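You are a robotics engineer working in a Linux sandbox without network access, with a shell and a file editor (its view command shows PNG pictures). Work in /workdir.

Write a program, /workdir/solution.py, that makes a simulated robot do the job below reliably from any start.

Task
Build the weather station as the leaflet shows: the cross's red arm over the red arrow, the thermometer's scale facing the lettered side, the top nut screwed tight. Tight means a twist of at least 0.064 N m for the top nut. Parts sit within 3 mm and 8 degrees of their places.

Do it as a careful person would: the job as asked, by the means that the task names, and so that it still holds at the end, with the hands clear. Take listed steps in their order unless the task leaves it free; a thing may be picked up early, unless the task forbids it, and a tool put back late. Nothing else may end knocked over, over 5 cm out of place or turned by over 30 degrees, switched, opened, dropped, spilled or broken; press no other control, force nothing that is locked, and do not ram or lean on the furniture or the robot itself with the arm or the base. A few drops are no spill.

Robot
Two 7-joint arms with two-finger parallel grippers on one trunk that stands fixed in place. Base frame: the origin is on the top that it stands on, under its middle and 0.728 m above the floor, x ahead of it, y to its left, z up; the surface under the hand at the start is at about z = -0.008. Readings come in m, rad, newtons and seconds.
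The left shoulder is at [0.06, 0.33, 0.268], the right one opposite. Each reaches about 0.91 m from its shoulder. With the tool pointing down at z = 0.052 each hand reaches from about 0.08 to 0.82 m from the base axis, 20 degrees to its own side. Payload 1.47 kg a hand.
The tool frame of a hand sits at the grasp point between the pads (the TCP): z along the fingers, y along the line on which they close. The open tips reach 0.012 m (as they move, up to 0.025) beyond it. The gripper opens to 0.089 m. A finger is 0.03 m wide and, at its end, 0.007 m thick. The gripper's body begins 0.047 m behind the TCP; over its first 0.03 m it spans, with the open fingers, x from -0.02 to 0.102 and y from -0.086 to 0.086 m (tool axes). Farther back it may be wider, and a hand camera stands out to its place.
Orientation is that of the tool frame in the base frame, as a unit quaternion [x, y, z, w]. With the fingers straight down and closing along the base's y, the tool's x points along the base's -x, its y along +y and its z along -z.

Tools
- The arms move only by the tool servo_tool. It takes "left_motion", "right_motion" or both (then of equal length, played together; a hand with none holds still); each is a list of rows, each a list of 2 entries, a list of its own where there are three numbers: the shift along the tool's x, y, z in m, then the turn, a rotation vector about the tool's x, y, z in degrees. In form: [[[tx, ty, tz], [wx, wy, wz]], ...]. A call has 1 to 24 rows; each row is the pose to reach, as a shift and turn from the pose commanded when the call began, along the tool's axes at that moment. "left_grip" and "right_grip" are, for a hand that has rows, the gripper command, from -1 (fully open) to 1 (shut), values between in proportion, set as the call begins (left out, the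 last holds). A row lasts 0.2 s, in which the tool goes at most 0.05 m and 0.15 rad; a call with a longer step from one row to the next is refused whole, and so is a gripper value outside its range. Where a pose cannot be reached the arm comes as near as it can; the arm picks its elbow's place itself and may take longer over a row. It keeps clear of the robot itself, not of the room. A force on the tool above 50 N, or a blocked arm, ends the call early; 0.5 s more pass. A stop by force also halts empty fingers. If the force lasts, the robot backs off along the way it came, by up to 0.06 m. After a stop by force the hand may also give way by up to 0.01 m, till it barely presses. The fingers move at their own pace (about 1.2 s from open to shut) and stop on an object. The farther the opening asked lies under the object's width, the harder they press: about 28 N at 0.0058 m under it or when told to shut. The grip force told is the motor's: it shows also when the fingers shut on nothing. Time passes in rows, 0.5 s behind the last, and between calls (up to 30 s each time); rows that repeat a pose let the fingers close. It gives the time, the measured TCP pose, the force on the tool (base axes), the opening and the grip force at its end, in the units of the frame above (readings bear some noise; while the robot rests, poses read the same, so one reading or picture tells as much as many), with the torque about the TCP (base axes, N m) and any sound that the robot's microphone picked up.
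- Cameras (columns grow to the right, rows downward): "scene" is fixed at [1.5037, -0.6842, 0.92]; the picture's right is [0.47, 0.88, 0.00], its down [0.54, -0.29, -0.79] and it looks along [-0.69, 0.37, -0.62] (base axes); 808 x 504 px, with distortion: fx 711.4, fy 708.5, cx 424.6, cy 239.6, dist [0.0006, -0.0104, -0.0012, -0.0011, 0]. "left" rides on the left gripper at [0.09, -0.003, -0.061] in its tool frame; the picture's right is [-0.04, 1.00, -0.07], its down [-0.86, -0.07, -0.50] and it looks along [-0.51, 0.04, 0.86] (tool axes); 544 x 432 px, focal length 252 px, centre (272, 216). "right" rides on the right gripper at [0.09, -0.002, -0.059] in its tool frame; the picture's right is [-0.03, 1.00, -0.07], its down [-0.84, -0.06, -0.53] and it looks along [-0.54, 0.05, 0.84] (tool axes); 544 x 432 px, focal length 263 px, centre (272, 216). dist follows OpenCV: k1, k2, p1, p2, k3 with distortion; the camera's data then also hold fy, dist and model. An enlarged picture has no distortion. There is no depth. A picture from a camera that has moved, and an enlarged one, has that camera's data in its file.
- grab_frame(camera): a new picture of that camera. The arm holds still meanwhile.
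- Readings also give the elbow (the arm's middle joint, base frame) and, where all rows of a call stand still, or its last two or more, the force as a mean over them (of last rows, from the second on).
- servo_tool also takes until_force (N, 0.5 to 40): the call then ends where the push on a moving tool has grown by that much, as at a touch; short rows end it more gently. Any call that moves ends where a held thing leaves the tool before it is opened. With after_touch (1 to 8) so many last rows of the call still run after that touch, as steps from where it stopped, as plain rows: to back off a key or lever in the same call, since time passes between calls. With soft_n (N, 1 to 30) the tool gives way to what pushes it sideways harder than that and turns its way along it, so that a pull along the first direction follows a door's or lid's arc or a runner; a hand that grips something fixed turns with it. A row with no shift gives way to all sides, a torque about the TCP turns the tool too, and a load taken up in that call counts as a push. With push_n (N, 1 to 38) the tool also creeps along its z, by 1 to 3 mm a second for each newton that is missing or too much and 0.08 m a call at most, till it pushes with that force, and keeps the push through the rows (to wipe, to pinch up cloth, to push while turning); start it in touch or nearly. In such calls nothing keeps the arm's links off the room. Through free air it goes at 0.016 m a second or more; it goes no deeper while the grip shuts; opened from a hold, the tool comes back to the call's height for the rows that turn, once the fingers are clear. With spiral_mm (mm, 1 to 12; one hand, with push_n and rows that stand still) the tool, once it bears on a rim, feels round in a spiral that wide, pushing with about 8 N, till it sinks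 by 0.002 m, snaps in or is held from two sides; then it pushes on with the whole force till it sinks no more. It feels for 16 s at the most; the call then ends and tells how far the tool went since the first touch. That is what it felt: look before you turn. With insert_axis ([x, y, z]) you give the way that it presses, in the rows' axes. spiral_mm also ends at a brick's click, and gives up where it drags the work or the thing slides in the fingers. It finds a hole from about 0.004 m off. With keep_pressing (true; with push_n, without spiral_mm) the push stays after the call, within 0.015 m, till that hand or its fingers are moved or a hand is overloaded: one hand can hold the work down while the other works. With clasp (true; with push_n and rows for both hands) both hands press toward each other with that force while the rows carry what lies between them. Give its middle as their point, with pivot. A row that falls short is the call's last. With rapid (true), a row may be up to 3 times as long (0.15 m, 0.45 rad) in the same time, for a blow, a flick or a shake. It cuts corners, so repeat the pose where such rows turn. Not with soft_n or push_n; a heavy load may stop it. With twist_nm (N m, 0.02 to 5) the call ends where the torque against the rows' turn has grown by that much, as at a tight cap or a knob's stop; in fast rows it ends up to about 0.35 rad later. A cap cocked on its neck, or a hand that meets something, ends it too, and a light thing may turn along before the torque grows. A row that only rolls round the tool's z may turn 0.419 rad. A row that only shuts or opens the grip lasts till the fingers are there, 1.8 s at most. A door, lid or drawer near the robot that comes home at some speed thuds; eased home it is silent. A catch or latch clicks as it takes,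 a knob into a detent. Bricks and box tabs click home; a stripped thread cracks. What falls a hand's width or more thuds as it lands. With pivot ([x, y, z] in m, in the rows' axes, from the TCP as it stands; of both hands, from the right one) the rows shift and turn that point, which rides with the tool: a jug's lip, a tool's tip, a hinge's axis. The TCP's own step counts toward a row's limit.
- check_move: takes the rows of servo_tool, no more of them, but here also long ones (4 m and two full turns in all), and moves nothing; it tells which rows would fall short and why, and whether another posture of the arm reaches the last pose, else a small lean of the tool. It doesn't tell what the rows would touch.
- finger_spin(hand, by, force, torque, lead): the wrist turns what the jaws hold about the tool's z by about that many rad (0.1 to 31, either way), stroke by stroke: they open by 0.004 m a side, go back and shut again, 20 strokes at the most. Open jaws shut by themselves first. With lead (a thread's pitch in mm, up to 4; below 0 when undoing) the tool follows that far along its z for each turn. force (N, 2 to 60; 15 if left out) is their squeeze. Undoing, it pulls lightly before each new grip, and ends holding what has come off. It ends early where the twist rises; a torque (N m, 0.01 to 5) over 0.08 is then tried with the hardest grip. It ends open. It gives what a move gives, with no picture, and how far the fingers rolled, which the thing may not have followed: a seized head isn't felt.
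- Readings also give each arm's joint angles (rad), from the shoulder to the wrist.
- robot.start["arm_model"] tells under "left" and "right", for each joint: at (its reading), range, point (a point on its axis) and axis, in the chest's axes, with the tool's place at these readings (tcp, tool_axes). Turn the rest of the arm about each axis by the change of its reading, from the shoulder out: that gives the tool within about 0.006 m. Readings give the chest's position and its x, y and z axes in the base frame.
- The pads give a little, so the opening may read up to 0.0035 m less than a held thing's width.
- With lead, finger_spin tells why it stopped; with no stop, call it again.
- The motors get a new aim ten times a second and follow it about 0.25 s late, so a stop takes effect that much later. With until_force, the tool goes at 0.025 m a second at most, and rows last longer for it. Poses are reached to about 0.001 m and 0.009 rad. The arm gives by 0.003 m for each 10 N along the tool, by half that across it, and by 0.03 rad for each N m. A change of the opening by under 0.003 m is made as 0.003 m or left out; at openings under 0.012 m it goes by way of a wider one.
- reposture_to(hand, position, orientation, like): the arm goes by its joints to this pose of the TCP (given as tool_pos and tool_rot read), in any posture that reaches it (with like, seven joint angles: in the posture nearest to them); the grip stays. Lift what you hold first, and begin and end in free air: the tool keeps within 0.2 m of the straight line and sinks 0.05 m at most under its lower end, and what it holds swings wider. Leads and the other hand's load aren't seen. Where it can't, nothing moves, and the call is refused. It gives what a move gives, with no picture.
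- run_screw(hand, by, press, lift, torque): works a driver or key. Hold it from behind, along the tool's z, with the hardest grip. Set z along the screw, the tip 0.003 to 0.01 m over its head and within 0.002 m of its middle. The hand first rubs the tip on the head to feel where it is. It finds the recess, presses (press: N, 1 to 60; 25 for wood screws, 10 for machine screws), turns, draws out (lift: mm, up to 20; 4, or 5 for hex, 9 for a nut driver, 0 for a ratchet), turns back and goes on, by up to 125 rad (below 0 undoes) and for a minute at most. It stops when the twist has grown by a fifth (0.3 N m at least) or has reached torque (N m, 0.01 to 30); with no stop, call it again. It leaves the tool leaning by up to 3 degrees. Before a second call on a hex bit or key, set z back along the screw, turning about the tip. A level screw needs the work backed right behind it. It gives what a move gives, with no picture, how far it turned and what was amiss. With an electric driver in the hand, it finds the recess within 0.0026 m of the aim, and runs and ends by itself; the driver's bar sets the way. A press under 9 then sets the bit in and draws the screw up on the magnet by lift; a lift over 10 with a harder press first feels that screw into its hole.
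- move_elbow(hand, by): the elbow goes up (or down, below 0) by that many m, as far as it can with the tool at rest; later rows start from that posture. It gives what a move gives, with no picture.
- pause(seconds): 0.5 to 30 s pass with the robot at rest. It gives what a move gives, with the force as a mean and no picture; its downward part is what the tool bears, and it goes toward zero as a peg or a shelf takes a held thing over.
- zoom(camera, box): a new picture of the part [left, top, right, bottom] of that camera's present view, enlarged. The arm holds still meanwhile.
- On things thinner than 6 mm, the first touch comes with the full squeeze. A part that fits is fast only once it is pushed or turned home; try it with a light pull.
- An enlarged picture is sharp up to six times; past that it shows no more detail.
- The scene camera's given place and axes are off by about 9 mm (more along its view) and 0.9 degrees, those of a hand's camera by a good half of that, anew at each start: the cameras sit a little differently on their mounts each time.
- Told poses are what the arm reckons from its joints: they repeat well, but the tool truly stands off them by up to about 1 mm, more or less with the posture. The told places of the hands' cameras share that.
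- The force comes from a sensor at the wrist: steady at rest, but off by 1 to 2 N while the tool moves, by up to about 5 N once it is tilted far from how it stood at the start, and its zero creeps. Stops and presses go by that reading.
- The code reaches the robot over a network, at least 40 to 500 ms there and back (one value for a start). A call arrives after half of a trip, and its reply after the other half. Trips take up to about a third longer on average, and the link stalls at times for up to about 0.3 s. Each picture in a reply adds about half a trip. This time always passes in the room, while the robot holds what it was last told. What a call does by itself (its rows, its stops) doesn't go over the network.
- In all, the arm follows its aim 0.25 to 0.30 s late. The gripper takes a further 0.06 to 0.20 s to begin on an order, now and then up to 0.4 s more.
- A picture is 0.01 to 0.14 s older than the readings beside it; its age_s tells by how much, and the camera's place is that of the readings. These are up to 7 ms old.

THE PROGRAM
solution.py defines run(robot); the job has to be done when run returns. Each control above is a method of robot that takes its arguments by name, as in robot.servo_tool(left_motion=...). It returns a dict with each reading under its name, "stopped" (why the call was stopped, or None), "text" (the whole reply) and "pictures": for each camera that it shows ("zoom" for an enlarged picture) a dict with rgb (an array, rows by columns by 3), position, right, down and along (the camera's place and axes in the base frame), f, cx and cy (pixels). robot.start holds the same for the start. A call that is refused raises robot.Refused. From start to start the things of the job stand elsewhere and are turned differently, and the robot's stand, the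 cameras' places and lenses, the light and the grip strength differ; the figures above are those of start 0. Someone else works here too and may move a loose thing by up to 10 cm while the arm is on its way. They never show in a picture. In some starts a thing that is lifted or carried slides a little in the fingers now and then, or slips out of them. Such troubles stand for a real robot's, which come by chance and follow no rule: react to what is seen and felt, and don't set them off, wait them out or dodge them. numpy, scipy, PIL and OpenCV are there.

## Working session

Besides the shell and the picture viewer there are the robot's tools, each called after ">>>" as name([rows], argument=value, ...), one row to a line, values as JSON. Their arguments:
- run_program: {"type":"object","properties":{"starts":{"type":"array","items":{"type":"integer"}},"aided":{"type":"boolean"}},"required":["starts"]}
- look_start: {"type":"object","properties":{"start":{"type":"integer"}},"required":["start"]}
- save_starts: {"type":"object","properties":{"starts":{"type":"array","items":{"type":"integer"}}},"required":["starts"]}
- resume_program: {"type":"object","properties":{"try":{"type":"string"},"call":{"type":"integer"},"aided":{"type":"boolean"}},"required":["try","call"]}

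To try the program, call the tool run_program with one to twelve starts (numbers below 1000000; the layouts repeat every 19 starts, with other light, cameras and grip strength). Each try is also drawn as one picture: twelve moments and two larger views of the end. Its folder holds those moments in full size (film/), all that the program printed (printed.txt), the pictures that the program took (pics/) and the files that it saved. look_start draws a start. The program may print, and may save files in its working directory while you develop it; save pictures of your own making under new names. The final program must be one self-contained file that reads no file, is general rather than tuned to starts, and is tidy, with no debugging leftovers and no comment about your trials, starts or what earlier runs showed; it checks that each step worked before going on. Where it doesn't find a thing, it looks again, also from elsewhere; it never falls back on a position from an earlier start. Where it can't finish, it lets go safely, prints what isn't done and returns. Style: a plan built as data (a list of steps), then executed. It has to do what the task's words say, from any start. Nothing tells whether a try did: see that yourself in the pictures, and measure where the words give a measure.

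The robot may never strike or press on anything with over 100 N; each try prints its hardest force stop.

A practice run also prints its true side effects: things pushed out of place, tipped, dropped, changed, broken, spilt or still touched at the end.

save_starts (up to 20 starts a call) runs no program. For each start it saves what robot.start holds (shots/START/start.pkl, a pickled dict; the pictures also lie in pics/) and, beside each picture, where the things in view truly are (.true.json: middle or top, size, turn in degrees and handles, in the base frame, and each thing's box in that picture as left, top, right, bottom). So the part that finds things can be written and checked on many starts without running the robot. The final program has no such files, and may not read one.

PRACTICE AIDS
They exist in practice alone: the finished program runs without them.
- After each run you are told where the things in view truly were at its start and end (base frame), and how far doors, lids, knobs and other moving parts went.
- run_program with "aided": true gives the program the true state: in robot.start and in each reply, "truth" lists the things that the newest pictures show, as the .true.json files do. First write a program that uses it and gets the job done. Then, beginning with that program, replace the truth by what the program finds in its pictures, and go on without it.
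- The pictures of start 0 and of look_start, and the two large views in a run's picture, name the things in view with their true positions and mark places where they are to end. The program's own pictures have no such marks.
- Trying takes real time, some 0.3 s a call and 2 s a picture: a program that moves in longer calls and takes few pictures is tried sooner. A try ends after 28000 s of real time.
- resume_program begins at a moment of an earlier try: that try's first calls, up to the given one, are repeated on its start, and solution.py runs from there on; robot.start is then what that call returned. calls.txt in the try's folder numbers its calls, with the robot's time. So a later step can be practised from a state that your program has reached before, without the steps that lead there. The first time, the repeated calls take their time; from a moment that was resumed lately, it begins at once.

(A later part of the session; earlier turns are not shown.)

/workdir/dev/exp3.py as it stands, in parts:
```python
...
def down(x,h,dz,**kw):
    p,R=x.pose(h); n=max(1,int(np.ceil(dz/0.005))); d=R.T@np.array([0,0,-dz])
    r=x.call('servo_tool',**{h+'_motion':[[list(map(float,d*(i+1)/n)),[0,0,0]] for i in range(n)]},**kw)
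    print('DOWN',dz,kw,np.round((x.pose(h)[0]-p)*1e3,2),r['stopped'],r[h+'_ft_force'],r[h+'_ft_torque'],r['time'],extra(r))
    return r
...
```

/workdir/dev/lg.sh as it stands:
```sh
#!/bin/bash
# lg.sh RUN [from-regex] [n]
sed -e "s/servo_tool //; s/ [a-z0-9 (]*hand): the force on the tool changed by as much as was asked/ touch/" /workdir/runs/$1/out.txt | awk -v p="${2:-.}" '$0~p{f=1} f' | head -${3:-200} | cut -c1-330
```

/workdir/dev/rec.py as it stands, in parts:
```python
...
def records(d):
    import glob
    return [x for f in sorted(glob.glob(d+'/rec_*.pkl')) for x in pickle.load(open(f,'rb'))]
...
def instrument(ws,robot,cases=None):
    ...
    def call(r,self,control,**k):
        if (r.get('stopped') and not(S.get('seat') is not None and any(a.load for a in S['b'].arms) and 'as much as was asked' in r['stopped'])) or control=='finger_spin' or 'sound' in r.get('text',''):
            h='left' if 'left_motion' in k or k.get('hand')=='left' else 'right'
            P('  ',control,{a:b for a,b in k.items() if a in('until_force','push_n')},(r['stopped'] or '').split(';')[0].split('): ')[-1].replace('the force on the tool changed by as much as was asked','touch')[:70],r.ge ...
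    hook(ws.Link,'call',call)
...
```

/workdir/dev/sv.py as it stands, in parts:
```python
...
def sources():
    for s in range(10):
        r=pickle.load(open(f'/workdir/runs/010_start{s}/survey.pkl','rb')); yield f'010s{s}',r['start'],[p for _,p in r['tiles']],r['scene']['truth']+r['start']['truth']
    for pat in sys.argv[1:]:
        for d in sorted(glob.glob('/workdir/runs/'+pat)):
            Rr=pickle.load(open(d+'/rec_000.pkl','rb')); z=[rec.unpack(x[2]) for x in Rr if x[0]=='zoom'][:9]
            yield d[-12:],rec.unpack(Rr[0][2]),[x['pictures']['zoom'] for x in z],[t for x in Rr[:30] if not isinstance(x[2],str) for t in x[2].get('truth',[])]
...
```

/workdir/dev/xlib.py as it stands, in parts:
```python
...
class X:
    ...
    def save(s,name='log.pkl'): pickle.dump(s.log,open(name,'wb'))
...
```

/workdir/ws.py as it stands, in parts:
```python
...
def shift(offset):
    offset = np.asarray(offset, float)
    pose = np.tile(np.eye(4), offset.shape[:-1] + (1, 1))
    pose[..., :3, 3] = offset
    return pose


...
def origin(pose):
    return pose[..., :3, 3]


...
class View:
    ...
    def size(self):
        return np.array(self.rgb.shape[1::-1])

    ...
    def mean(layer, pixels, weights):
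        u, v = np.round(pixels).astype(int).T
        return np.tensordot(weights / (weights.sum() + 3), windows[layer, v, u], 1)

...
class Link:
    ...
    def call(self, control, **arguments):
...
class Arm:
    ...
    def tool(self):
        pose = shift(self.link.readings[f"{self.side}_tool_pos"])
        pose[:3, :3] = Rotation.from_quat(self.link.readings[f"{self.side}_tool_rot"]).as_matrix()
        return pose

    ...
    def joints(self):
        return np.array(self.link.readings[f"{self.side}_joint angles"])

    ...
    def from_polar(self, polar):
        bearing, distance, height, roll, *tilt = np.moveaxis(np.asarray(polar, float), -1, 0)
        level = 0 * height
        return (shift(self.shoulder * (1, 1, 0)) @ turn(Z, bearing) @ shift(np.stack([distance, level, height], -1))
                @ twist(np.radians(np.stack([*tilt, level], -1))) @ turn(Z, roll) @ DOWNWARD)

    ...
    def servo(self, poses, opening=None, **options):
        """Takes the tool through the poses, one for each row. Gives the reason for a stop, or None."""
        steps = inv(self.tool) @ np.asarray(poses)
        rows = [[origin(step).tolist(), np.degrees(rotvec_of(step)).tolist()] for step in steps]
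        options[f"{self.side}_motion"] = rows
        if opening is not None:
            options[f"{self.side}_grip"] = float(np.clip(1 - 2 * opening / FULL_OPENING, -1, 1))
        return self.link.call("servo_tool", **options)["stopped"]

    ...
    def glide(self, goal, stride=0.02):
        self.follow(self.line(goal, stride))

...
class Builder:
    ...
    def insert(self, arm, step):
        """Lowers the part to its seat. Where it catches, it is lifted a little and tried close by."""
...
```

```bash
cd /workdir && bash dev/lg.sh 016_start16 "step tube" 18; echo; bash dev/lg.sh 016_start9 "step vane" 22;  echo; bash dev/lg.sh 016_start9 "step nut" 40
```

```text
[ 242 t618 c28] === step tube
[ 242 t618 c29] plan tube ('left', [4.21, 0.31, 0.07, -49.51, 0.22, 0.07], 0.058)
[ 245 t626 c29] track tube 0.82 (-0.2 0.0 0.0) (-0.3 -0.3 0.0) ERR(0.3 -0.4 0.0) yaw-0 tilt0/0
[ 247 t629 c29] track tube 0.84 (0.0 -0.2 0.4) (-0.0 0.0 -0.0) ERR(0.3 -0.6 0.5) yaw-0 tilt0/0
[ 256 t647 c31] load tube 0.89 (0.2 -0.1 -0.0) (-0.0 -0.2 0.0) ERR(-0.5 -0.6 0.1) yaw-0 tilt1/1 w 0.0401 17.0
[ 256 t647 c31] socket base (-0.1 0.4 -0.0) (0.0 0.0 -0.0) ERR(0.2 0.0 -0.8) yaw-0 tilt0/0
Trouble: the tube did not go home
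      touches (-0.3 -0.4 0.6) (-0.3 0.7 -0.0) (0.7 -0.6 1.0) (1.2 0.6 -0.7) (-0.2 -0.7 1.1) (1.3 0.8 -1.1) (-0.5 1.2 -1.1) (0.9 -0.3 0.5) (1.4 0.8 -1.2) (-0.4 0.0 -1.3) (3.2 -0.6 -2.1) (-0.8 1.1 -1.7) (-0.4 -1.0 -1.9) (1.6 0.6 -2.5) (-1.0 -0.5 -2.1) (1.1 -0.7 -2.5) (0.6 2.8 0.5) (-0.4 0.2 -2.8) (2.5 0.2 -3.7) (-0.5 1.1 -2.8)
[ 358 t784 c31] === step tube
[ 362 t786 c32] load tube 0.83 (-14.0 0.1 -2.3) (-0.1 -15.1 -0.0) ERR(-0.1 -0.3 -0.0) yaw0 tilt15/15 w 0.0394 16.7
Trouble: the tube has moved in the fingers
[ 363 t790 c32] === step tube
[ 367 t795 c32] load tube 0.90 (-0.1 -0.0 -0.0) (-0.0 -0.1 -0.0) ERR(-0.1 0.6 -0.3) yaw-0 tilt0/0 w 0.0394 17.0
[ 367 t795 c32] socket base (-0.2 -0.1 -0.4) (0.1 0.0 0.1) ERR(-0.9 -0.4 -1.2) yaw0 tilt0/0
      touches (0.8 -0.1 -16.7)
[ 376 t811 c32] seated tube 0.88 (0.4 -0.3 0.0) (-0.1 -0.3 -0.0) ERR(-0.7 -0.7 -0.7) yaw0 tilt0/0
The tube is in its place.
[ 376 t811 c32] === step funnel

[ 128 t233 c29] === step vane
[ 128 t233 c29] plan vane ('right', [-34.91, 0.72, 0.03, -123.71, 8.33, -5.52], 0.042)
[ 133 t248 c30] track vane 0.93 (1.0 -0.1 0.0) (-0.0 -0.0 0.2) ERR(0.6 0.6 0.9) yaw-0 tilt0/0
[ 135 t251 c30] track vane 0.93 (0.2 0.1 0.2) (-0.0 0.1 -0.0) ERR(0.9 0.7 1.0) yaw-0 tilt0/0
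[ 143 t264 c31] load vane 0.92 (0.8 0.4 -0.2) (-0.1 0.2 -0.7) ERR(-0.8 0.6 1.2) yaw0 tilt1/1 w 0.0232 15.3
[ 143 t264 c31] socket mast (0.1 0.4 -0.1) (0.7 -1.4 1.4) ERR(-1.8 -1.2 -0.5) yaw2 tilt2/0
Trouble: the vane did not go home
      touches (-0.3 1.0 1.1) (-0.3 0.9 0.6) (0.3 0.1 0.9) (-0.3 1.2 0.6) (-0.7 -0.3 0.7) (0.8 0.4 0.8) (-0.6 1.1 0.7) (-0.1 -1.2 0.9) (0.5 1.2 0.7) (-1.0 0.9 -8.2) (0.4 -0.7 -8.7) (-0.6 2.4 -8.6) (-1.0 -0.5 -8.5) (2.4 0.8 -10.4) (-1.0 0.9 -8.8) (-0.2 -1.3 -9.1) (1.3 2.6 -10.2) (-1.7 -0.4 -8.6) (2.1 -1.7 -10.6) (-0.5 2.5 -9.3)
[ 240 t382 c31] === step vane
[ 244 t383 c32] load vane 0.85 (-1.0 0.0 0.2) (-0.9 -0.0 -4.8) ERR(-0.2 0.3 0.5) yaw-2 tilt1/7 w 0.0221 14.7
[ 244 t383 c32] socket mast (0.3 0.2 0.1) (-2.1 1.4 2.6) ERR(1.9 1.5 -0.3) yaw2 tilt2/0
Trouble: the vane did not go home
      touches (-0.9 0.9 1.9) (-0.1 0.2 1.7) (-0.0 -0.1 1.6) (0.5 0.6 1.5) (-0.5 0.0 1.8) (1.1 0.6 1.5) (-0.5 1.5 1.9) (-0.5 -1.0 1.6) (0.7 0.9 1.6) (-1.3 -0.1 1.7) (0.9 -1.2 1.6) (-0.1 0.9 1.6) (-1.7 -0.7 1.7) (1.5 0.9 1.3) (-1.5 1.3 1.6) (0.7 -1.5 1.3) (0.7 1.8 1.3) (-1.5 0.3 1.6) (1.2 -0.9 1.5) (-1.4 1.6 1.4)
[ 341 t500 c32] === step vane
[ 345 t502 c33] load vane 0.87 (-0.1 -0.0 0.0) (-0.1 -0.1 -0.6) ERR(-0.7 0.3 0.9) yaw-2 tilt1/5 w 0.0221 14.4
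[ 345 t502 c33] socket mast (0.2 0.4 0.0) (-0.1 -0.6 2.1) ERR(-0.7 -1.0 -0.4) yaw3 tilt1/0
      touches (-0.6 1.3 -16.0)
[ 354 t516 c33] seated vane 0.93 (1.6 0.8 -0.0) (-0.6 0.3 1.5) ERR(0.5 0.2 0.6) yaw-0 tilt0/0
The vane is in its place.
[ 354 t516 c33] === step upper spacer
[ 354 t516 c33] plan upper spacer ('right', [41.05, 0.65, 0.02, -40.63, -0.01, -0.01], 0.036)
[ 358 t524 c33] track upper spacer 0.97 (0.9 -1.6 0.1) (0.0 -0.0 -0.0) ERR(0.0 0.2 0.9) yaw-0 tilt0/0

[ 417 t618 c36] === step nut
[ 417 t618 c37] plan nut None
[ 419 t623 c37] track nut 0.98 (2.0 -1.8 -0.1) (0.1 -0.0 6.6) ERR(0.1 -0.9 0.8) yaw-0 tilt0/0
[ 419 t623 c37] plan nut None
[ 419 t623 c39] plan nut ('right', [45.7, 0.35, 0.02, 56.16, -16.54, 11.04], 0.044)
[ 422 t629 c40] track nut 0.97 (0.1 -0.1 0.2) (-0.0 0.0 -0.4) ERR(0.2 -1.0 1.0) yaw-1 tilt0/0
[ 424 t632 c40] track nut 0.97 (-0.0 0.4 0.5) (0.1 -0.0 0.1) ERR(0.2 -0.7 1.4) yaw-0 tilt0/0
Trouble: there is no clear way for the right arm
[ 429 t644 c41] === step nut
[ 433 t648 c41] load nut 0.94 (-0.5 0.2 0.2) (0.0 0.0 -0.0) ERR(-0.9 -1.8 0.6) yaw-0 tilt0/0 w 0.026 22.3
[ 433 t648 c41] socket mast (-0.0 -0.0 -0.1) (-0.1 -0.2 -0.1) ERR(-0.5 -1.4 -0.5) yaw0 tilt1/0
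      touches (-0.3 -0.2 -0.3)
[ 440 t670 c41]    finger_spin {} the twist at the wrist rose to the torque asked for [0.5057, -0.3492, 0.1901] [0.0, 0.0, 0.4] ['fingers rolled: 0.035']
[ 443 t672 c42] seated nut 0.85 (-6.0 -7.9 0.0) (-0.1 -0.5 20.5) ERR(-6.9 -8.9 -6.5) yaw0 tilt1/0
Trouble: the nut does not sit in its place
[ 443 t672 c42] === step nut
[ 443 t672 c42] plan nut ('right', [-2.47, 0.45, 0.19, 113.78, -0.76, -2.71], 0.044)
[ 446 t677 c42] track nut 0.92 (0.6 1.0 0.5) (1.2 3.1 -1.2) ERR(0.1 0.2 1.2) yaw0 tilt1/0
[ 448 t681 c42] track nut 0.92 (0.1 0.1 0.3) (0.0 -0.3 0.1) ERR(0.1 0.4 1.5) yaw0 tilt0/0
[ 452 t751 c42]    finger_spin {}  [0.5086, -0.3484, 0.1858] [-0.1, -0.3, 0.3] ['fingers rolled: 20.246']
[ 453 t813 c42]    finger_spin {}  [0.5076, -0.3489, 0.1811] [0.0, -0.1, 0.4] ['fingers rolled: 15.708']
[ 454 t836 c42]    finger_spin {} the twist at the wrist rose to the torque asked for [0.5073, -0.3479, 0.1805] [0.1, -0.1, 0.2] ['fingers rolled: 1.518']
[ 457 t839 c42] seated nut 0.96 (-0.4 1.6 -0.0) (-0.2 -0.5 -3.7) ERR(-0.7 0.3 0.6) yaw-0 tilt1/0
The nut is in its place.
[ 457 t839 c42] === step tube
[ 457 t839 c43] plan tube ('right', [13.41, 0.56, 0.07, -13.41, 0.22, 0.1], 0.058)
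[ 460 t845 c43] track tube 0.87 (-0.7 -0.2 0.1) (-0.1 -0.4 -0.0) ERR(-0.3 -0.0 0.8) yaw0 tilt0/0
[ 462 t848 c44] track tube 0.85 (0.0 -0.1 0.6) (-0.0 0.0 0.0) ERR(-0.2 -0.1 1.4) yaw0 tilt0/0
[ 471 t863 c45] load tube 0.89 (0.6 0.0 -0.0) (0.2 0.4 -0.0) ERR(-0.4 -0.2 1.2) yaw-0 tilt0/1 w 0.0395 15.8
[ 471 t863 c45] socket base (-0.1 0.3 -0.1) (0.1 0.0 -0.2) ERR(-0.3 0.6 0.7) yaw0 tilt0/0
      touches (0.3 0.1 -17.2)
[ 480 t878 c45] seated tube 0.88 (0.4 0.2 0.0) (-0.3 -0.2 0.0) ERR(-0.2 1.0 0.2) yaw-0 tilt0/0
The tube is in its place.
[ 480 t878 c45] === step funnel
[ 480 t878 c45] plan funnel ('right', [27.54, 0.58, 0.04, -27.13, -0.03, -0.02], 0.073)
[ 484 t886 c46] track funnel 0.98 (0.1 -1.3 -0.6) (0.0 -0.2 -0.0) ERR(-0.6 -0.1 -0.3) yaw-0 tilt0/0
[ 486 t890 c46] track funnel 0.98 (-0.0 -0.2 0.4) (-0.1 0.1 -0.0) ERR(-0.6 -0.2 0.1) yaw-0 tilt0/0
[ 495 t905 c47] load funnel 0.93 (0.7 0.3 0.0) (-0.0 0.2 -0.0) ERR(-0.6 0.6 1.2) yaw0 tilt1/1 w 0.0549 15.8
[ 495 t905 c47] socket tube (0.1 -0.1 0.3) (0.0 0.1 -0.0) ERR(-0.1 0.9 0.5) yaw-0 tilt0/0
      touches (0.8 0.0 -9.6)
```

```bash
cd /workdir/dev && cat > mv.py <<'E'
"""mv.py RUN a b : commanded vs achieved moves"""
import sys; from vt import *; import rec
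R=rec.records('/workdir/runs/'+sys.argv[1]); a,b=map(int,sys.argv[2:4])
def tool(r,s):
    P=shift(r[s+'_tool_pos']); P[:3,:3]=Rotation.from_quat(r[s+'_tool_rot']).as_matrix(); return P
f=lambda v,k=1e3,d=1:' '.join(f'{x*k:5.{d}f}' for x in v)
p0=None
for i in range(a,b):
    n,k,r=R[i]
    if n!='servo_tool': print(i,n); continue
    s='left' if 'left_motion' in k else 'right'; A=tool(R[i-1][2],s); B=tool(r,s); p0=origin(B) if p0 is None else p0
    print(i,len(k[s+'_motion']),'cmd',f(A[:3,:3]@k[s+'_motion'][-1][0]),'|got',f(origin(B)-origin(A)),'|at',f(origin(B)-p0),'|F',f(r[s+'_ft_force'],1),'|T',f(r[s+'_ft_torque'],1,2),'S' if r['stopped'] else '', '|dq',f(np.subtract(r[s+'_joint angles'],R[i-1][2][s+'_joint angles']),1e3,0) if len(sys.argv)>4 else '')
E
python mv.py 016_start16 257 285; python - <<'E'
import rec
R=rec.records('/workdir/runs/016_start16'); print(R[261][2]['text'][:1500])
E
```

```text
time: 655.5
left_tool_pos: [0.5094, -0.1099, 0.103]
left_tool_rot: [0.712, -0.702, 0.002, 0.001]
left_ft_force: [0.4, -0.1, -0.3]
left_ft_torque: [0.03, 0.07, 0.01]
left_grip_width: 0.0401
left_gripper_force: 16.4
left_joint angles: [0.642, 0.667, 0.176, 1.475, -0.127, 1.005, -0.709]
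left_elbow: [0.2321, 0.1901, 0.4659]
right_tool_pos: [0.3171, -0.4666, 0.4216]
right_tool_rot: [0.971, -0.24, -0.001, 0.001]
right_ft_force: [-0.5, 0.4, 0.2]
right_ft_torque: [-0.06, -0.07, 0.0]
right_grip_width: 0.036
right_gripper_force: 0.1
right_joint angles: [0.518, -0.75, -0.55, 1.97, -0.379, 1.827, 0.482]
right_elbow: [-0.0722, -0.4368, 0.513]
left joints allow a turn about the tool's z of: [2.618, -4.189]
chest position: [-0.0001, -0.0002, 0.2681]
chest axes: [[1.0, 0.0, 0.0], [0.0, 1.0, 0.0], [0.0, 0.0, 1.0]]Traceback (most recent call last):
  File "/workdir/dev/mv.py", line 11, in <module>
    s='left' if 'left_motion' in k else 'right'; A=tool(R[i-1][2],s); B=tool(r,s); p0=origin(B) if p0 is None else p0
                                                   ~~~~^^^^^^^^^^^^^
  File "/workdir/dev/mv.py", line 5, in tool
    P=shift(r[s+'_tool_pos']); P[:3,:3]=Rotation.from_quat(r[s+'_tool_rot']).as_matrix(); return P
            ~^^^^^^^^^^^^^^^
KeyError: 'left_tool_pos'
```

```bash
cd /workdir/dev && sed -i "s/A=tool(R\[i-1\]\[2\],s)/pr=next(x[2] for x in R[i-1::-1] if s+'_tool_pos' in x[2]); A=tool(pr,s)/; s/R\[i-1\]\[2\]\[s+'_joint/pr[s+'_joint/" mv.py && python mv.py 016_start16 257 282 1
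```

```text
257 5 cmd  21.2  -0.0  -3.4 |got  21.6  -0.3  -3.3 |at   0.0   0.0   0.0 |F   0.3   0.1  -0.3 |T  0.00  0.06  0.01  |dq   -18    50    -4   -72     2    10   -26
258 4 cmd  -0.4   0.3 -15.1 |got  -0.4   0.2 -14.8 |at  -0.4   0.2 -14.8 |F   0.4   0.0  -0.5 |T  0.00  0.06  0.00  |dq     0    16    -2    18    -4   -33     2
259 2 cmd  -0.0   0.2  -7.8 |got  -0.2   0.6  -8.2 |at  -0.6   0.8 -23.0 |F   0.4  -0.1  -0.4 |T  0.02  0.07  0.01  |dq     0     9    -1    10    -3   -19     1
260 2 cmd   0.2  -0.4   0.4 |got   0.3  -1.0   1.2 |at  -0.3  -0.2 -21.8 |F   0.5   0.1  -0.3 |T  0.00  0.08  0.00  |dq     2     3     1    -5     0     5     0
261 2 cmd  -0.1   0.6  -0.8 |got  -0.4   1.1  -1.4 |at  -0.7   0.9 -23.2 |F   0.4  -0.1  -0.3 |T  0.03  0.07  0.01  |dq    -2    -3     0     7     0    -7     0
262 16 cmd  -0.0   0.0 -23.9 |got  -0.2  -0.1  -1.3 |at  -0.9   0.8 -24.5 |F   0.9  -0.2   0.1 |T -0.02  0.06  0.01 S |dq     0     1     0     2     0    -3     2
263 1 cmd   0.0  -0.0   2.5 |got  -0.4   0.0   2.6 |at  -1.3   0.8 -21.9 |F   0.5  -0.1  -0.5 |T  0.03  0.07  0.00  |dq     0    -3     0    -2     0     7    -2
264 2 cmd   0.9  -0.0  -0.1 |got   1.8  -0.1   0.0 |at   0.5   0.7 -21.9 |F   0.5  -0.2  -0.4 |T  0.04  0.08  0.00  |dq    -1     5     0    -9     0     3     0
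265 2 cmd  -0.9   0.1  -0.1 |got  -1.6  -0.2  -0.4 |at  -1.1   0.5 -22.3 |F   0.6  -0.1  -0.6 |T  0.03  0.10  0.00  |dq     1    -5     0     9     0    -3     0
266 2 cmd   0.7   0.3   0.3 |got   1.0   0.9   0.1 |at  -0.1   1.4 -22.2 |F   0.4   0.1  -0.5 |T  0.00  0.06  0.00  |dq    -1     2     0    -2     0     0    -1
267 17 cmd  -0.0   0.0 -24.9 |got   0.4  -0.7  -2.9 |at   0.3   0.7 -25.1 |F   0.4  -0.1  -0.3 |T  0.02  0.09  0.01 S |dq     0     5     0    -2    -2    -4     1
268 1 cmd   0.0  -0.0   2.5 |got  -0.2   0.6   2.9 |at   0.1   1.3 -22.2 |F   0.5   0.0  -0.6 |T  0.01  0.09  0.00  |dq    -2    -4     2     0     2     6     0
269 2 cmd  -0.9  -1.4  -0.4 |got  -1.2  -2.2  -0.5 |at  -1.1  -0.9 -22.7 |F   0.5   0.0  -0.4 |T  0.01  0.09  0.01  |dq     3     2     0    -3    -2     0     4
270 2 cmd   0.3   0.8   0.1 |got   0.6   1.4  -0.1 |at  -0.5   0.5 -22.8 |F   0.5  -0.1  -0.5 |T  0.03  0.08  0.01  |dq    -1    -2     0     5     0    -4    -2
271 2 cmd  -0.3  -0.6   0.2 |got  -1.0  -0.5   0.9 |at  -1.5   0.0 -21.9 |F   0.4   0.0  -0.3 |T  0.02  0.06  0.00  |dq     1    -1     0     0     0     2     0
272 17 cmd  -0.0   0.0 -25.2 |got   0.5  -0.3  -2.2 |at  -1.0  -0.3 -24.1 |F   0.3   0.0   0.8 |T  0.01  0.08  0.01 S |dq     0     3     0     0     0    -2     2
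273 1 cmd   0.0  -0.0   2.5 |got  -0.3   0.2   2.5 |at  -1.3  -0.1 -21.6 |F   0.5  -0.1  -0.3 |T  0.02  0.08  0.00  |dq    -1    -3     0     0     0     4     0
274 2 cmd   1.5   0.5   0.0 |got   2.0   0.3  -0.2 |at   0.7   0.2 -21.8 |F   0.3  -0.1  -0.4 |T  0.02  0.05  0.01  |dq    -2     3     0    -9     0     1    -4
275 2 cmd  -0.5   0.2   0.2 |got  -0.5   0.9   0.8 |at   0.2   1.1 -21.0 |F   0.4  -0.2  -0.5 |T  0.04  0.07  0.00  |dq     0    -3     0     7     0     0     0
276 2 cmd  -0.0  -0.7  -0.6 |got  -0.3  -1.4  -1.3 |at  -0.1  -0.3 -22.3 |F   0.3   0.1  -0.5 |T -0.01  0.05  0.00  |dq     2     3     0    -5     0     0     2
277 17 cmd  -0.0   0.0 -24.8 |got   0.3  -0.5  -3.5 |at   0.2  -0.8 -25.8 |F   0.3  -0.3  -0.1 |T  0.03  0.07  0.00 S |dq     0     7     0    -2    -2    -7     2
278 1 cmd   0.0  -0.0   2.5 |got  -0.1   0.2   3.0 |at   0.1  -0.6 -22.8 |F   0.3   0.1  -0.6 |T  0.00  0.07  0.00  |dq     0    -5     2     0     0     7    -2
279 2 cmd  -1.2   1.4  -0.5 |got  -0.9   1.5  -0.3 |at  -0.8   0.9 -23.1 |F   0.5   0.2  -0.3 |T -0.01  0.09  0.00  |dq    -2    -7     0    13     2    -7     0
280 2 cmd  -0.3  -0.1  -0.2 |got   0.0   0.0   0.0 |at  -0.8   0.9 -23.1 |F   0.4   0.0  -0.3 |T  0.01  0.08  0.01  |dq     0     2     0     0     0     0     0
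281 2 cmd  -0.3  -0.1  -0.2 |got  -0.1   0.1  -1.0 |at  -0.9   1.0 -24.1 |F   0.4   0.2  -0.3 |T  0.00  0.08  0.00  |dq     0     0     0     1    -2    -1     0
```

```bash
cd /workdir/dev && cat cs.py sh.py ev.py rp.py && python cs.py '016_*' 2>&1 | tail -3; grep -h "socket mast" ../runs/01[56]*/out.txt | cut -d']' -f2 | awk '{print $3,$4,$5,$6,$7,$8,$NF}' | paste - - | head -30
```

```text
"""case store: python cs.py RUN... extracts tracker cases into runs/RUN/cases_*.pkl ; load(runs, regex) gives them for the current ws.py"""
import sys,re,glob,pickle,os; sys.path.insert(0,'/workdir/dev'); sys.path.insert(0,'/workdir')
import numpy as np,cv2
def extract(run):
    import rp
    ws,C,b=rp.cases(run); out=[]; memo={}
    for c in C:
        vs=[]
        for v in c['views']:
            if id(v.rgb) not in memo: memo[id(v.rgb)]=cv2.imencode('.png',v.rgb,[cv2.IMWRITE_PNG_COMPRESSION,1])[1]
            vs.append(dict(png=memo[id(v.rgb)],cam=(v.camera.name,v.camera.correction,v.camera.grey),told=v.told,focal=v.focal,centre=v.centre,
               limbs=[(s.balls if hasattr(s,'balls') else round(2*abs(s.corners[0,1]),3),p) for s,p in v.limbs]))
        out.append({**{k:v for k,v in c.items() if k not in('shape','bodies')},'views':vs})
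    for f in glob.glob(f'/workdir/runs/{run}/cases_*.pkl'): os.remove(f)
    for i in range(0,len(out),60): pickle.dump(out[i:i+60],open(f'/workdir/runs/{run}/cases_{i:03d}.pkl','wb'))
def load(runs,regex):
    import ws
    K={**ws.FIXTURES,**ws.PARTS}; SH={n:k.shape for n,k in K.items()}; SH.update({n+' holder':k.holder for n,k in K.items() if k.holder})
    for f in sorted(g for r in runs.split(',') for g in glob.glob(f'/workdir/runs/{r}/cases_*.pkl')):
        for c in pickle.load(open(f,'rb')):
            if re.search(regex,c['tag']):
                c['views']=[ws.View(cv2.imdecode(v['png'],1),ws.Camera(v['cam'][0],None,*v['cam'][1:]),v['told'],v['focal'],v['centre'],[(ws.gripper_shape(s) if np.ndim(s)==0 else ws.Balls(s),p) for s,p in v['limbs']]) for v in c['views']]
                c['shape']=SH[c['name']]; c['bodies']=[(SH[n],p) for n,p in c['poses'].items() if p is not None and n not in('board',c['name'])] if c['kind']!='load' else []
                c['label']=c['run'].replace('_start','s')+' '+c['tag']
                yield c
def site_of(c):
    import ws
    s=ws.Site([])
    for n,p in c['poses'].items():
        if n not in s.things: s.things[n]=ws.Thing(n,ws.Kind(s.things[n[:-7]].kind.holder),fitted=True)
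        s.things[n].pose=p
    e=ws.Eyes.__new__(ws.Eyes); e.site=s
    return s,e
if __name__=='__main__':
    for r in sys.argv[1:]:
        for d in sorted(glob.glob('/workdir/runs/'+r)): extract(os.path.basename(d))
"""sh.py 'RUN:regex;RUN:regex' cols width border : draws stored cases"""
from dim import *
import rp; from mont import mont
def draw_cases(C,cols=4,w=400,border=.012,key='pose'):
    mont([rp.draw(ws,c['shape'],c[key],c['views'][0 if c['kind']=='load' else -1],c['bodies'],w,border) for c in C],'/workdir/dev/v.png',min(cols,len(C)),w,[c['label'] for c in C])
if __name__=='__main__':
    a=sys.argv
    draw_cases([c for x in a[1].split(';') for c in load(*x.split(':'))],int(a[2]),int(a[3]),float(a[4]))
"""ev.py RUNS kinds [verbose-regex]: re-run trackers of the current ws.py on stored cases"""
from sh import *
from collections import defaultdict
def redo(c):
    s,e=site_of(c); th=s.things[c['name']]
    if c['kind']=='load':
        a=A(); a.load=th; a.grip=th.kind.grips[0]; a.held=c['held']; a.mount=c['mount']; sc,h=e.track_load(a,c['views']); return sc,c['views'][0].told@inv(a.mount)@h
    if c['kind']=='seated': return e.track_seated(th,c['guess'],c['views'][0])
    if c['kind']=='track': return e.track(th,c['guess'],c['views'],*c['args'])
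    if c['kind']=='search':
        r=s.search(th,c['views'][0],*c['args']); c['all']=r; return r[0] if r else (0,None)
if __name__=='__main__':
    S=defaultdict(list); bad=[]
    for c in load(sys.argv[1],sys.argv[2]):
        g=err(c,c['guess']) if c['guess'] is not None else ''
        if len(g) and norm(g)>22: continue
        sc,p=redo(c); c['pose']=p; E=err(c,p) if p is not None else ''
        ok=not len(E) or norm(E)<3
        if ok: S[c['kind'],c['name'].split('er sp')[-1]].append(sc)
        if not ok or sc<.6 or len(sys.argv)>3 and re.search(sys.argv[3],c['label']): print(c['label'],round(sc,2),E,'guess',g); bad.append(c)
    for k,v in S.items(): print(*k,len(v),np.round(np.percentile(v,[0,25,50]),2),end='; ')
    if bad: draw_cases(bad[:12],4,400,.015)
"""replay a run offline; collect tracker cases; draw overlays.  usage: rp.py RUN regex [cols width]"""
import sys,re,io,glob,contextlib,copy,pickle; sys.path.insert(0,'/workdir/dev')
import rec,numpy as np,cv2
from mont import mont
def cases(run,stop=None):
    d=glob.glob(f'/workdir/runs/{run}')[0]; ws=rec.load_ws(d+'/ws_used.py'); r=rec.Replay(d,stop); C=[]
    with contextlib.redirect_stdout(io.StringIO()) as o:
        S=rec.instrument(ws,r); h=S['hook']
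        def add(kind,self,th,guess,views,pose,**k):
            vs=[ws.replace(v,camera=copy.copy(v.camera)) for v in views]
            C.append(dict(tag=f'{r.n} {kind} {th.name}',run=run,kind=kind,name=th.name,shape=th.shape,guess=guess,views=vs,pose=pose,bodies=self.site.bodies(th),poses={n:t.pose for n,t in self.site.things.items()},truth=self.link.readings.get('truth'),**k))
        h(ws.Eyes,'track',lambda x,self,th,g,v,*a,**k:add('track',self,th,g,v,x[1],args=a))
        h(ws.Eyes,'track_seated',lambda x,self,th,g,v,*a,**k:add('seated',self,th,g,v if isinstance(v,list) else [v],x[1],args=a))
        h(ws.Eyes,'track_load',lambda x,self,arm,v:add('load',self,arm.load,arm.tool@arm.held,v,v[0].told@ws.inv(arm.mount)@x[1],held=arm.held,mount=arm.mount))
        h(ws.Eyes,'track_socket',lambda x,self,th,v,*a:add('socket',self,th,th.pose,v,x))
        h(ws.Eyes,'calibrate',lambda x,self,v,*a:add('calib',self,self.site.things['base'],self.site.base,v,x))
        h(ws.Site,'search',lambda x,self,th,v,*a,**k:add('search',S['b'].eyes,th,None,[v],x[0][1] if x else None,args=a))
        try:
            m=re.search(r"state='(.*?)'",open(d+'/solution.py').read())
            rec.restore(ws,S,r,m[1]).build() if m else ws.run(r)
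        except (rec.End,Exception) as e: pass
    if 'DIVERGED' in o.getvalue(): print('DIVERGED',r.n)
    return ws,C,S['b']
def draw(ws,shape,pose,view,bodies=(),size=400,border=.012):
    p=view.patch(ws.apply(pose,shape.corners),border,1e-5) if pose is not None else view; s=min(size/p.size[0],size*.794/p.size[1])
    im=cv2.resize(p.rgb.astype(np.uint8),None,fx=s,fy=s,interpolation=cv2.INTER_CUBIC if s>1 else cv2.INTER_AREA)
    for u in ws.outline(shape,pose,p,bodies)[1] if pose is not None else []:
        u=(u+.5)*s-.5; cv2.circle(im,(int(u[0]*16),int(u[1]*16)),12,(255,0,255),-1,cv2.LINE_AA,4)
    return im
if __name__=='__main__':
    ims=[];L=[]
    for run in sys.argv[1].split(','):
        ws,C,b=cases(run)
        for c in C:
            if re.search(sys.argv[2],c['tag']):
                for v in (c['views'] if c['kind']=='calib' else c['views'][:1] if c['kind']=='load' else c['views'][-1:]):
                    ims.append(draw(ws,c['shape'],c['pose'],v,c['bodies'],int(sys.argv[4]) if len(sys.argv)>4 else 400,float(sys.argv[5]) if len(sys.argv)>5 else .012)); L.append(run[-3:]+' '+c['tag'])
    mont(ims,'/workdir/dev/v.png',min(len(ims),int(sys.argv[3]) if len(sys.argv)>3 else 4),int(sys.argv[4]) if len(sys.argv)>4 else 400,L)
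(0.1 0.3 0.0) (-0.2 0.6 -1.3) tilt0/0	(-0.2 0.3 0.0) (-0.2 -0.2 -1.4) tilt1/0
(-0.1 0.3 0.1) (-0.5 0.7 1.1) tilt0/0	(-0.4 -0.2 -0.0) (-0.7 -0.1 -0.5) tilt1/0
(-0.1 -0.1 -0.0) (0.0 0.3 0.8) tilt1/0	(-0.3 -0.0 -0.0) (0.2 -0.3 -0.1) tilt1/0
(-0.4 -0.0 0.0) (0.8 -0.2 1.3) tilt0/0	(-0.9 -0.4 -0.0) (-0.0 0.6 -2.2) tilt1/0
(0.3 0.1 -0.0) (0.4 -0.3 0.7) tilt1/0	(0.1 -0.2 -0.0) (0.1 -0.3 0.4) tilt1/0
(-0.1 -0.2 -0.0) (-0.1 -0.2 -0.2) tilt0/0	(-0.2 -0.2 -0.0) (-0.1 -0.1 -2.0) tilt0/0
(-0.6 -0.2 -0.0) (-0.6 -0.2 -0.0) tilt0/0	(-0.1 -0.1 0.0) (-0.6 -0.3 0.4) tilt0/0
(0.3 0.1 -0.0) (0.6 0.3 -0.6) tilt1/0	(0.2 0.0 -0.1) (-0.7 -0.2 -0.1) tilt0/0
(-0.1 -0.2 -0.0) (-0.2 0.3 1.3) tilt1/0	(-0.3 -0.3 0.0) (-0.4 0.4 0.4) tilt1/0
(0.0 -0.3 -0.0) (-0.4 0.1 -0.1) tilt0/0	(-0.1 0.0 0.0) (-0.2 -0.6 1.7) tilt1/0
(-0.3 0.3 0.0) (-0.5 -0.3 -0.0) tilt0/0	(-0.2 0.1 -0.1) (-0.4 0.1 0.4) tilt0/0
(-0.6 -0.4 -0.0) (0.0 0.3 -0.4) tilt0/0	(-0.2 -0.5 -0.0) (0.1 -0.2 -1.5) tilt0/0
(-0.4 0.1 0.1) (0.6 -0.3 1.1) tilt1/0	(-0.6 -0.1 -0.0) (0.2 0.4 -1.5) tilt0/0
(0.2 -0.4 -0.0) (0.1 -0.5 0.0) tilt1/0	(0.0 -0.3 -0.0) (0.2 -0.4 0.4) tilt1/0
(0.0 -0.2 -0.0) (-0.2 0.3 0.3) tilt0/0	(0.1 -0.3 -0.0) (-0.3 0.6 1.8) tilt0/0
(-0.1 0.1 -0.2) (0.1 -0.0 0.0) tilt0/0	(0.2 -0.0 -0.1) (-0.2 0.4 -0.2) tilt0/0
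(0.0 0.2 -0.0) (-0.0 -0.0 0.4) tilt0/0	(-0.2 0.0 -0.1) (0.0 0.6 0.2) tilt0/0
(-0.0 -0.2 -0.0) (-0.2 -0.3 0.1) tilt0/0	(-0.4 0.2 -0.0) (-0.2 -0.0 -2.2) tilt0/0
(-0.3 -0.1 -0.0) (-0.7 -0.3 0.4) tilt0/0	(-0.4 -0.2 0.0) (-0.9 -0.4 1.2) tilt0/0
(-0.0 0.1 -0.0) (-0.1 -0.0 0.2) tilt0/0	(-0.1 -0.0 -0.1) (-0.9 -0.2 0.1) tilt0/0
(-0.4 0.1 0.0) (-1.0 0.0 0.7) tilt0/0	(0.0 0.3 -0.0) (-0.2 0.1 -1.3) tilt0/0
(0.1 0.4 -0.1) (0.7 -1.4 1.4) tilt2/0	(0.3 0.2 0.1) (-2.1 1.4 2.6) tilt2/0
(0.2 0.4 0.0) (-0.1 -0.6 2.1) tilt1/0	(0.6 0.3 0.1) (-1.0 -0.4 0.9) tilt1/0
(0.3 0.1 -0.0) (-0.6 -0.4 -0.8) tilt0/0	(-0.0 -0.0 -0.1) (-0.1 -0.2 -0.1) tilt1/0
```

```bash
cd /workdir/dev && python sh.py '016_start9:(143|244|433) socket;016_start16:socket (mast|base)' 4 480 0.03 2>&1 | tail -3; python - <<'E'
from PIL import Image
im=Image.open('/workdir/dev/v.png'); print(im.size); im.crop((0,0,im.size[0],min(im.size[1],770))).save('/workdir/dev/v.png')
E
```

```text
(1920, 1524)
```

View /workdir/dev/v.png

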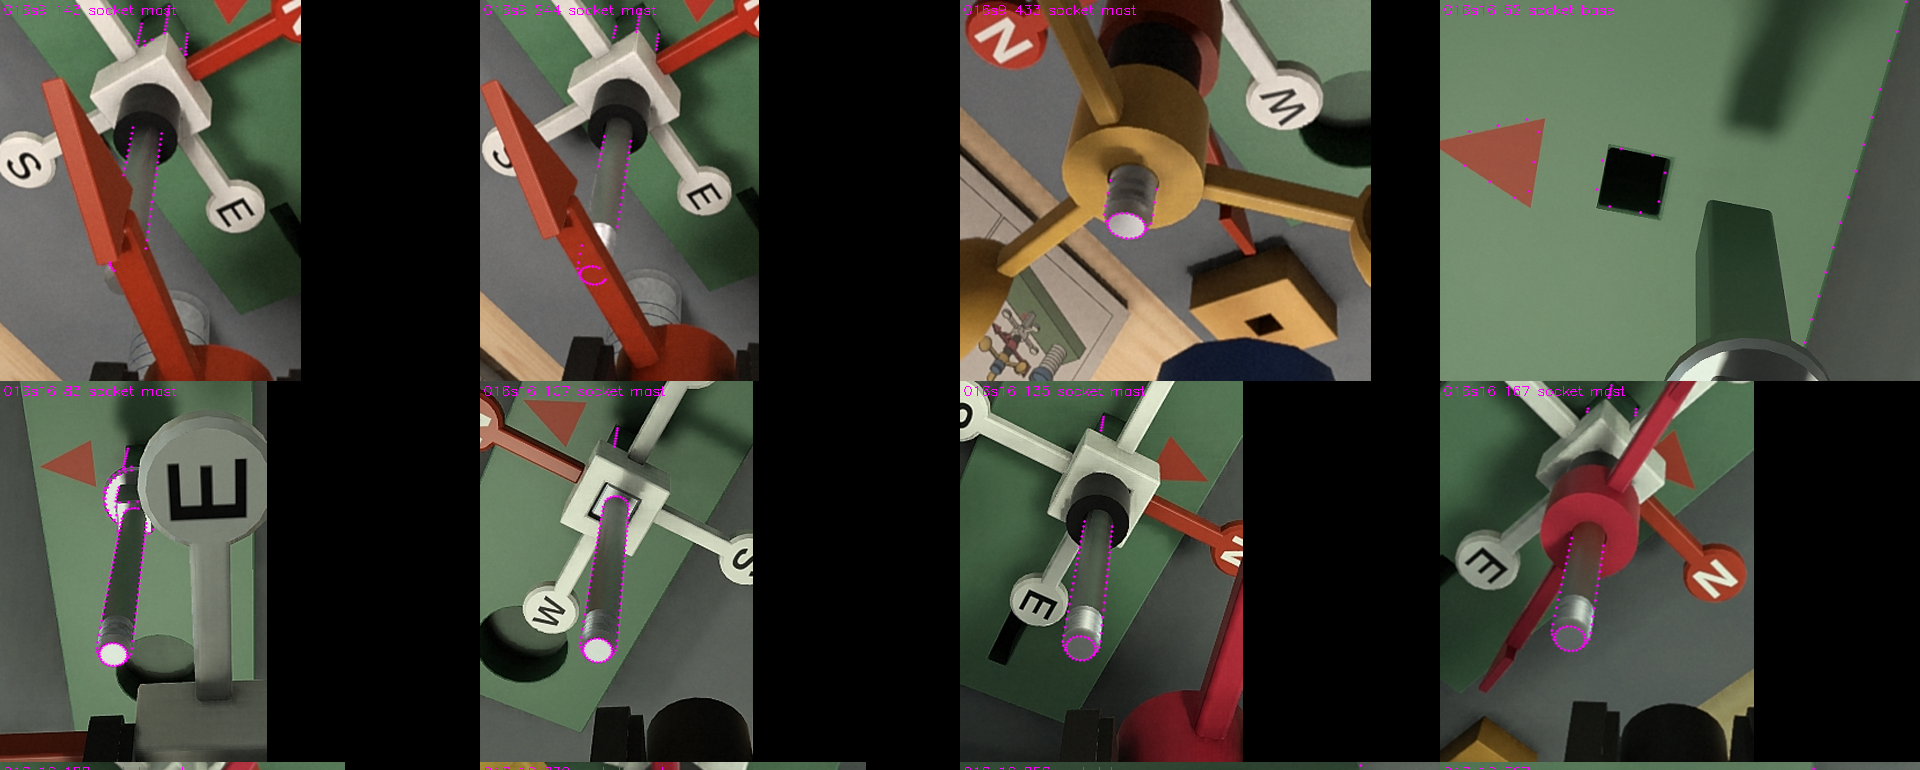

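```bash
cd /workdir && for d in runs/01[456]_*; do echo -n "${d:5}: "; awk '/=== step/{p=$NF} /touches/{n=gsub(/\(/,"("); s=$0; sub(/ *touches /,"",s); if(n>1) printf "%s %s | ", p, substr(s,1,90); else printf "%s 1 | ",substr(p,1,3)} END{print ""}' $d/out.txt; done; cd dev; cat > t2.py <<'E'
import sys; from vt import *; import rec
def tool(r,s):
    P=shift(r[s+'_tool_pos']); P[:3,:3]=Rotation.from_quat(r[s+'_tool_rot']).as_matrix(); return P
R=rec.records('/workdir/runs/016_start9')
# error increments of small free moves
rows=[]
for i in range(144,340):
    n,k,r=R[i]
    if n!='servo_tool' or 'right_tool_pos' not in R[i-1][2]: continue
    A=tool(R[i-1][2],'right'); B=tool(r,'right'); c=A[:3,:3]@k['right_motion'][-1][0]
    rows.append((bool(r['stopped']),c*1e3,(origin(B)-origin(A))*1e3))
d=np.array([g-c for s,c,g in rows if s])[:,:2]; print('descent',d.mean(0).round(2),d.std(0).round(2))
d=np.array([g-c for s,c,g in rows if not s and c[2]>2.2]); print('ascent',d.mean(0).round(2),d.std(0).round(2))
C=np.array([c for s,c,g in rows if not s and norm(c)<2.2]); G=np.array([g for s,c,g in rows if not s and norm(c)<2.2])
M=np.linalg.lstsq(C,G,rcond=None)[0]; print(M.round(2),(G-C@M).std(0).round(2),len(C))
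E
python t2.py
```

```text
014_start0: mas 1 | spa 1 | 
014_start1: 
014_start16: mas 1 | spacer (0.7 -0.5 -7.1) (0.2 0.4 -72.2) | vane (-0.3 1.0 -7.4) (1.0 0.8 -56.5) | spa 1 | rotor (0.1 0.1 3.7) (0.4 0.1 3.7) (1.1 1.3 3.9) (-0.8 -0.7 3.7) (1.3 -1.1 3.9) (0.7 1.2 3.8) (0. | rotor (0.7 0.0 -6.6) (-0.0 -0.8 -6.6) (1.9 0.1 -23.9) | nut 1 | nut 1 | 
014_start3: mas 1 | spa 1 | vane (0.1 0.2 0.6) (0.5 0.4 0.7) (0.7 -0.9 0.6) (1.0 1.3 0.4) (-1.0 0.3 0.5) (0.8 -0.3 0.3) (0. | 
015_start0: mas 1 | spacer (1.2 0.3 -7.7) (-0.0 0.2 -7.6) | vane (-0.1 0.7 -8.0) (-0.3 0.9 -7.9) (0.3 -0.2 -8.2) (0.5 1.0 -8.2) (-1.1 0.5 -8.2) (0.2 -0.7 - | spacer (-0.2 0.1 -8.3) (-0.4 1.0 -8.3) (-0.2 -0.5 -41.6) | 
015_start1: mas 1 | spa 1 | van 1 | spacer (-0.3 0.4 -7.8) (0.3 -0.3 -40.9) | rotor (0.3 -1.0 -7.7) (-0.3 0.2 -25.3) | nut 1 | 
015_start16: mas 1 | spacer (-0.2 0.4 -7.7) (1.0 -0.3 -7.5) (-0.8 -0.4 -7.6) (0.4 -0.8 -72.7) | van 1 | spacer (0.5 0.9 -8.6) (0.4 0.2 -8.6) (0.6 0.1 -41.8) | rotor (-0.0 1.2 0.5) (-0.0 -0.3 0.1) (0.8 0.8 0.5) (-0.2 0.2 0.3) (0.7 -0.9 0.2) (-0.1 1.2 0.3)  | nut 1 | 
015_start3: mas 1 | spacer (-0.3 0.2 -7.6) (-0.5 -0.4 -7.8) (0.0 1.1 -7.7) (-0.9 0.3 -7.7) (-0.2 -0.2 -72.8) | vane (0.4 -0.6 0.9) (0.3 0.8 0.9) (-0.3 -0.5 0.9) (0.9 0.8 0.6) (-1.0 -0.2 -8.0) (0.8 -1.0 -8.0 | spacer (-0.0 -0.3 -7.1) (0.3 -0.3 -40.4) | rot 1 | nut 1 | tub 1 | funnel (1.1 -0.3 -0.5) (-0.5 0.7 -10.0) | thermometer (-0.3 -0.1 0.2) (-0.1 0.3 0.2) (0.5 -1.1 0.1) (0.3 0.4 0.2) (-1.3 -0.9 0.3) (1.3 -0.1 0.1) | thermometer (-0.4 0.1 -1.6) (-1.1 0.1 -1.4) (0.0 -1.5 -0.0) (-0.5 -0.1 -1.5) (-1.4 0.1 -1.4) (-0.2 0.1 | the 1 | 
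016_start1: mas 1 | cro 1 | spacer (0.3 -0.1 -8.0) (-0.3 0.2 -73.0) | van 1 | spacer (-0.6 0.4 -8.5) (0.2 -0.0 -8.1) (0.8 0.6 -8.5) (-1.7 0.3 -8.2) (0.2 -0.2 -8.4) (-0.0 1.3 - | rotor (0.4 0.6 1.7) (-0.3 -0.1 1.6) (0.9 -1.0 -7.3) (-0.2 0.2 -7.3) (-0.2 -0.9 -7.5) (1.4 -0.1 - | nut 1 | tub 1 | fun 1 | thermometer (0.1 -0.4 2.9) (0.3 -0.9 4.0) (0.0 -1.0 3.6) (0.5 0.5 -14.0) | 
016_start12: mas 1 | spacer (-0.6 0.6 -8.4) (-0.9 -0.5 -8.6) (-0.5 1.1 -8.5) (-0.5 1.3 -8.7) (0.5 -0.6 -8.5) (0.1 0.7  | vane (0.0 -0.3 -8.2) (0.5 0.2 -8.3) (0.0 -1.4 -8.2) (1.8 0.3 -8.3) (-0.4 0.2 -57.4) | spacer (0.0 -0.1 -8.7) (-0.5 -0.1 -41.6) | rotor (-0.0 -0.1 0.9) (0.2 0.2 0.9) (0.3 -0.8 -7.8) (-0.1 0.4 -8.3) (-0.4 -0.7 -8.0) (0.8 -0.7 - | nut 1 | tube (0.4 0.2 1.5) (-0.4 -0.3 -16.5) | funnel (0.5 0.2 -0.5) (0.2 0.5 -0.6) (0.7 -0.6 -0.7) (0.9 0.9 -0.7) (-0.2 0.6 -0.7) (1.2 -0.4 -0. | the 1 | 
016_start16: mas 1 | spacer (-0.1 -0.3 -7.7) (0.6 -0.7 -73.1) | vane (0.1 0.6 -8.3) (-0.3 -0.8 -57.6) | spa 1 | rotor (0.0 1.0 -7.7) (0.6 -0.2 -7.7) (1.0 0.4 -7.9) (-0.8 0.6 -7.6) (0.9 -1.0 -25.1) | nut 1 | tube (-0.3 -0.4 0.6) (-0.3 0.7 -0.0) (0.7 -0.6 1.0) (1.2 0.6 -0.7) (-0.2 -0.7 1.1) (1.3 0.8 -1. | tub 1 | fun 1 | the 1 | 
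016_start9: mas 1 | spa 1 | vane (-0.3 1.0 1.1) (-0.3 0.9 0.6) (0.3 0.1 0.9) (-0.3 1.2 0.6) (-0.7 -0.3 0.7) (0.8 0.4 0.8) ( | vane (-0.9 0.9 1.9) (-0.1 0.2 1.7) (-0.0 -0.1 1.6) (0.5 0.6 1.5) (-0.5 0.0 1.8) (1.1 0.6 1.5) ( | van 1 | spacer (0.1 0.1 -7.7) (0.4 0.4 -8.1) (0.5 -0.2 -7.9) (0.4 0.1 -41.2) | rotor (0.6 0.6 -8.0) (0.4 -0.4 -25.4) | nut 1 | tub 1 | fun 1 | the 1 | 
descent [ 0.31 -0.13] [0.66 0.73]
ascent [-0.23  0.03 -0.24] [0.35 0.26 0.28]
[[ 1.26 -0.01  0.05]
 [ 0.03  1.21  0.09]
 [ 0.15 -0.04  1.59]] [0.36 0.44 0.43] 83
```

```bash
cd /workdir && cp solution.py dev/wrapper.py && cat > solution.py <<'E'
import sys; sys.path.insert(0,'/workdir')
from ws import *
def run(robot):
    b=Builder(robot); arm=b.arms[1]
    arm.glide(arm.from_polar((20,.55,.33,0,0,0)))
    robot.pause(seconds=2); b.link.call('pause',seconds=2)
    T0=arm.tool; cur=np.zeros(3); rng=np.random.default_rng(0)
    def go(pts,**k):
        nonlocal cur
        b.link.call('servo_tool',right_motion=[[((np.array(p)-cur)*1e-3).tolist(),[0,0,0]] for p in pts],**k); cur=np.array(pts[-1],float)
        return origin(inv(T0)@arm.tool)*1e3-cur
    def down(p,a,bb,s): return [(*p,z) for z in np.arange(a+s,bb+1e-6,s)]
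    out=[]
    def stat(n,E): E=np.array(E); out.append(f'{n} mean{E.mean(0).round(2)} sd{E.std(0).round(2)}')
    for name in 'plain aside slow pause long'.split():
        A=[];B=[];C=[]
        for i in range(12):
            p=rng.normal(0,.6,2)
            if name=='aside': A.append(go([(*cur[:2],-3),(*(p+2),-3),(*(p+2),-3),(*(p+1),-3),(*p,-3)]))
            elif name=='pause': A.append(go([(*cur[:2],-3)]+[(*p,-3)]*12))
            elif name=='long': A.append(go([(*cur[:2],-3),(*p,-9)]))
            else: A.append(go([(*cur[:2],-3),(*p,-3)]))
            B.append(go(down(p,cur[2],0,.25 if name=='slow' else .75),until_force=5))
            if name=='pause': C.append(go([cur]*12))
        stat(name+' up',A); stat(name+' down',B)
        if C: stat('rest',C)
    print('\n'.join(out))
E
```

```text
(no output)
```

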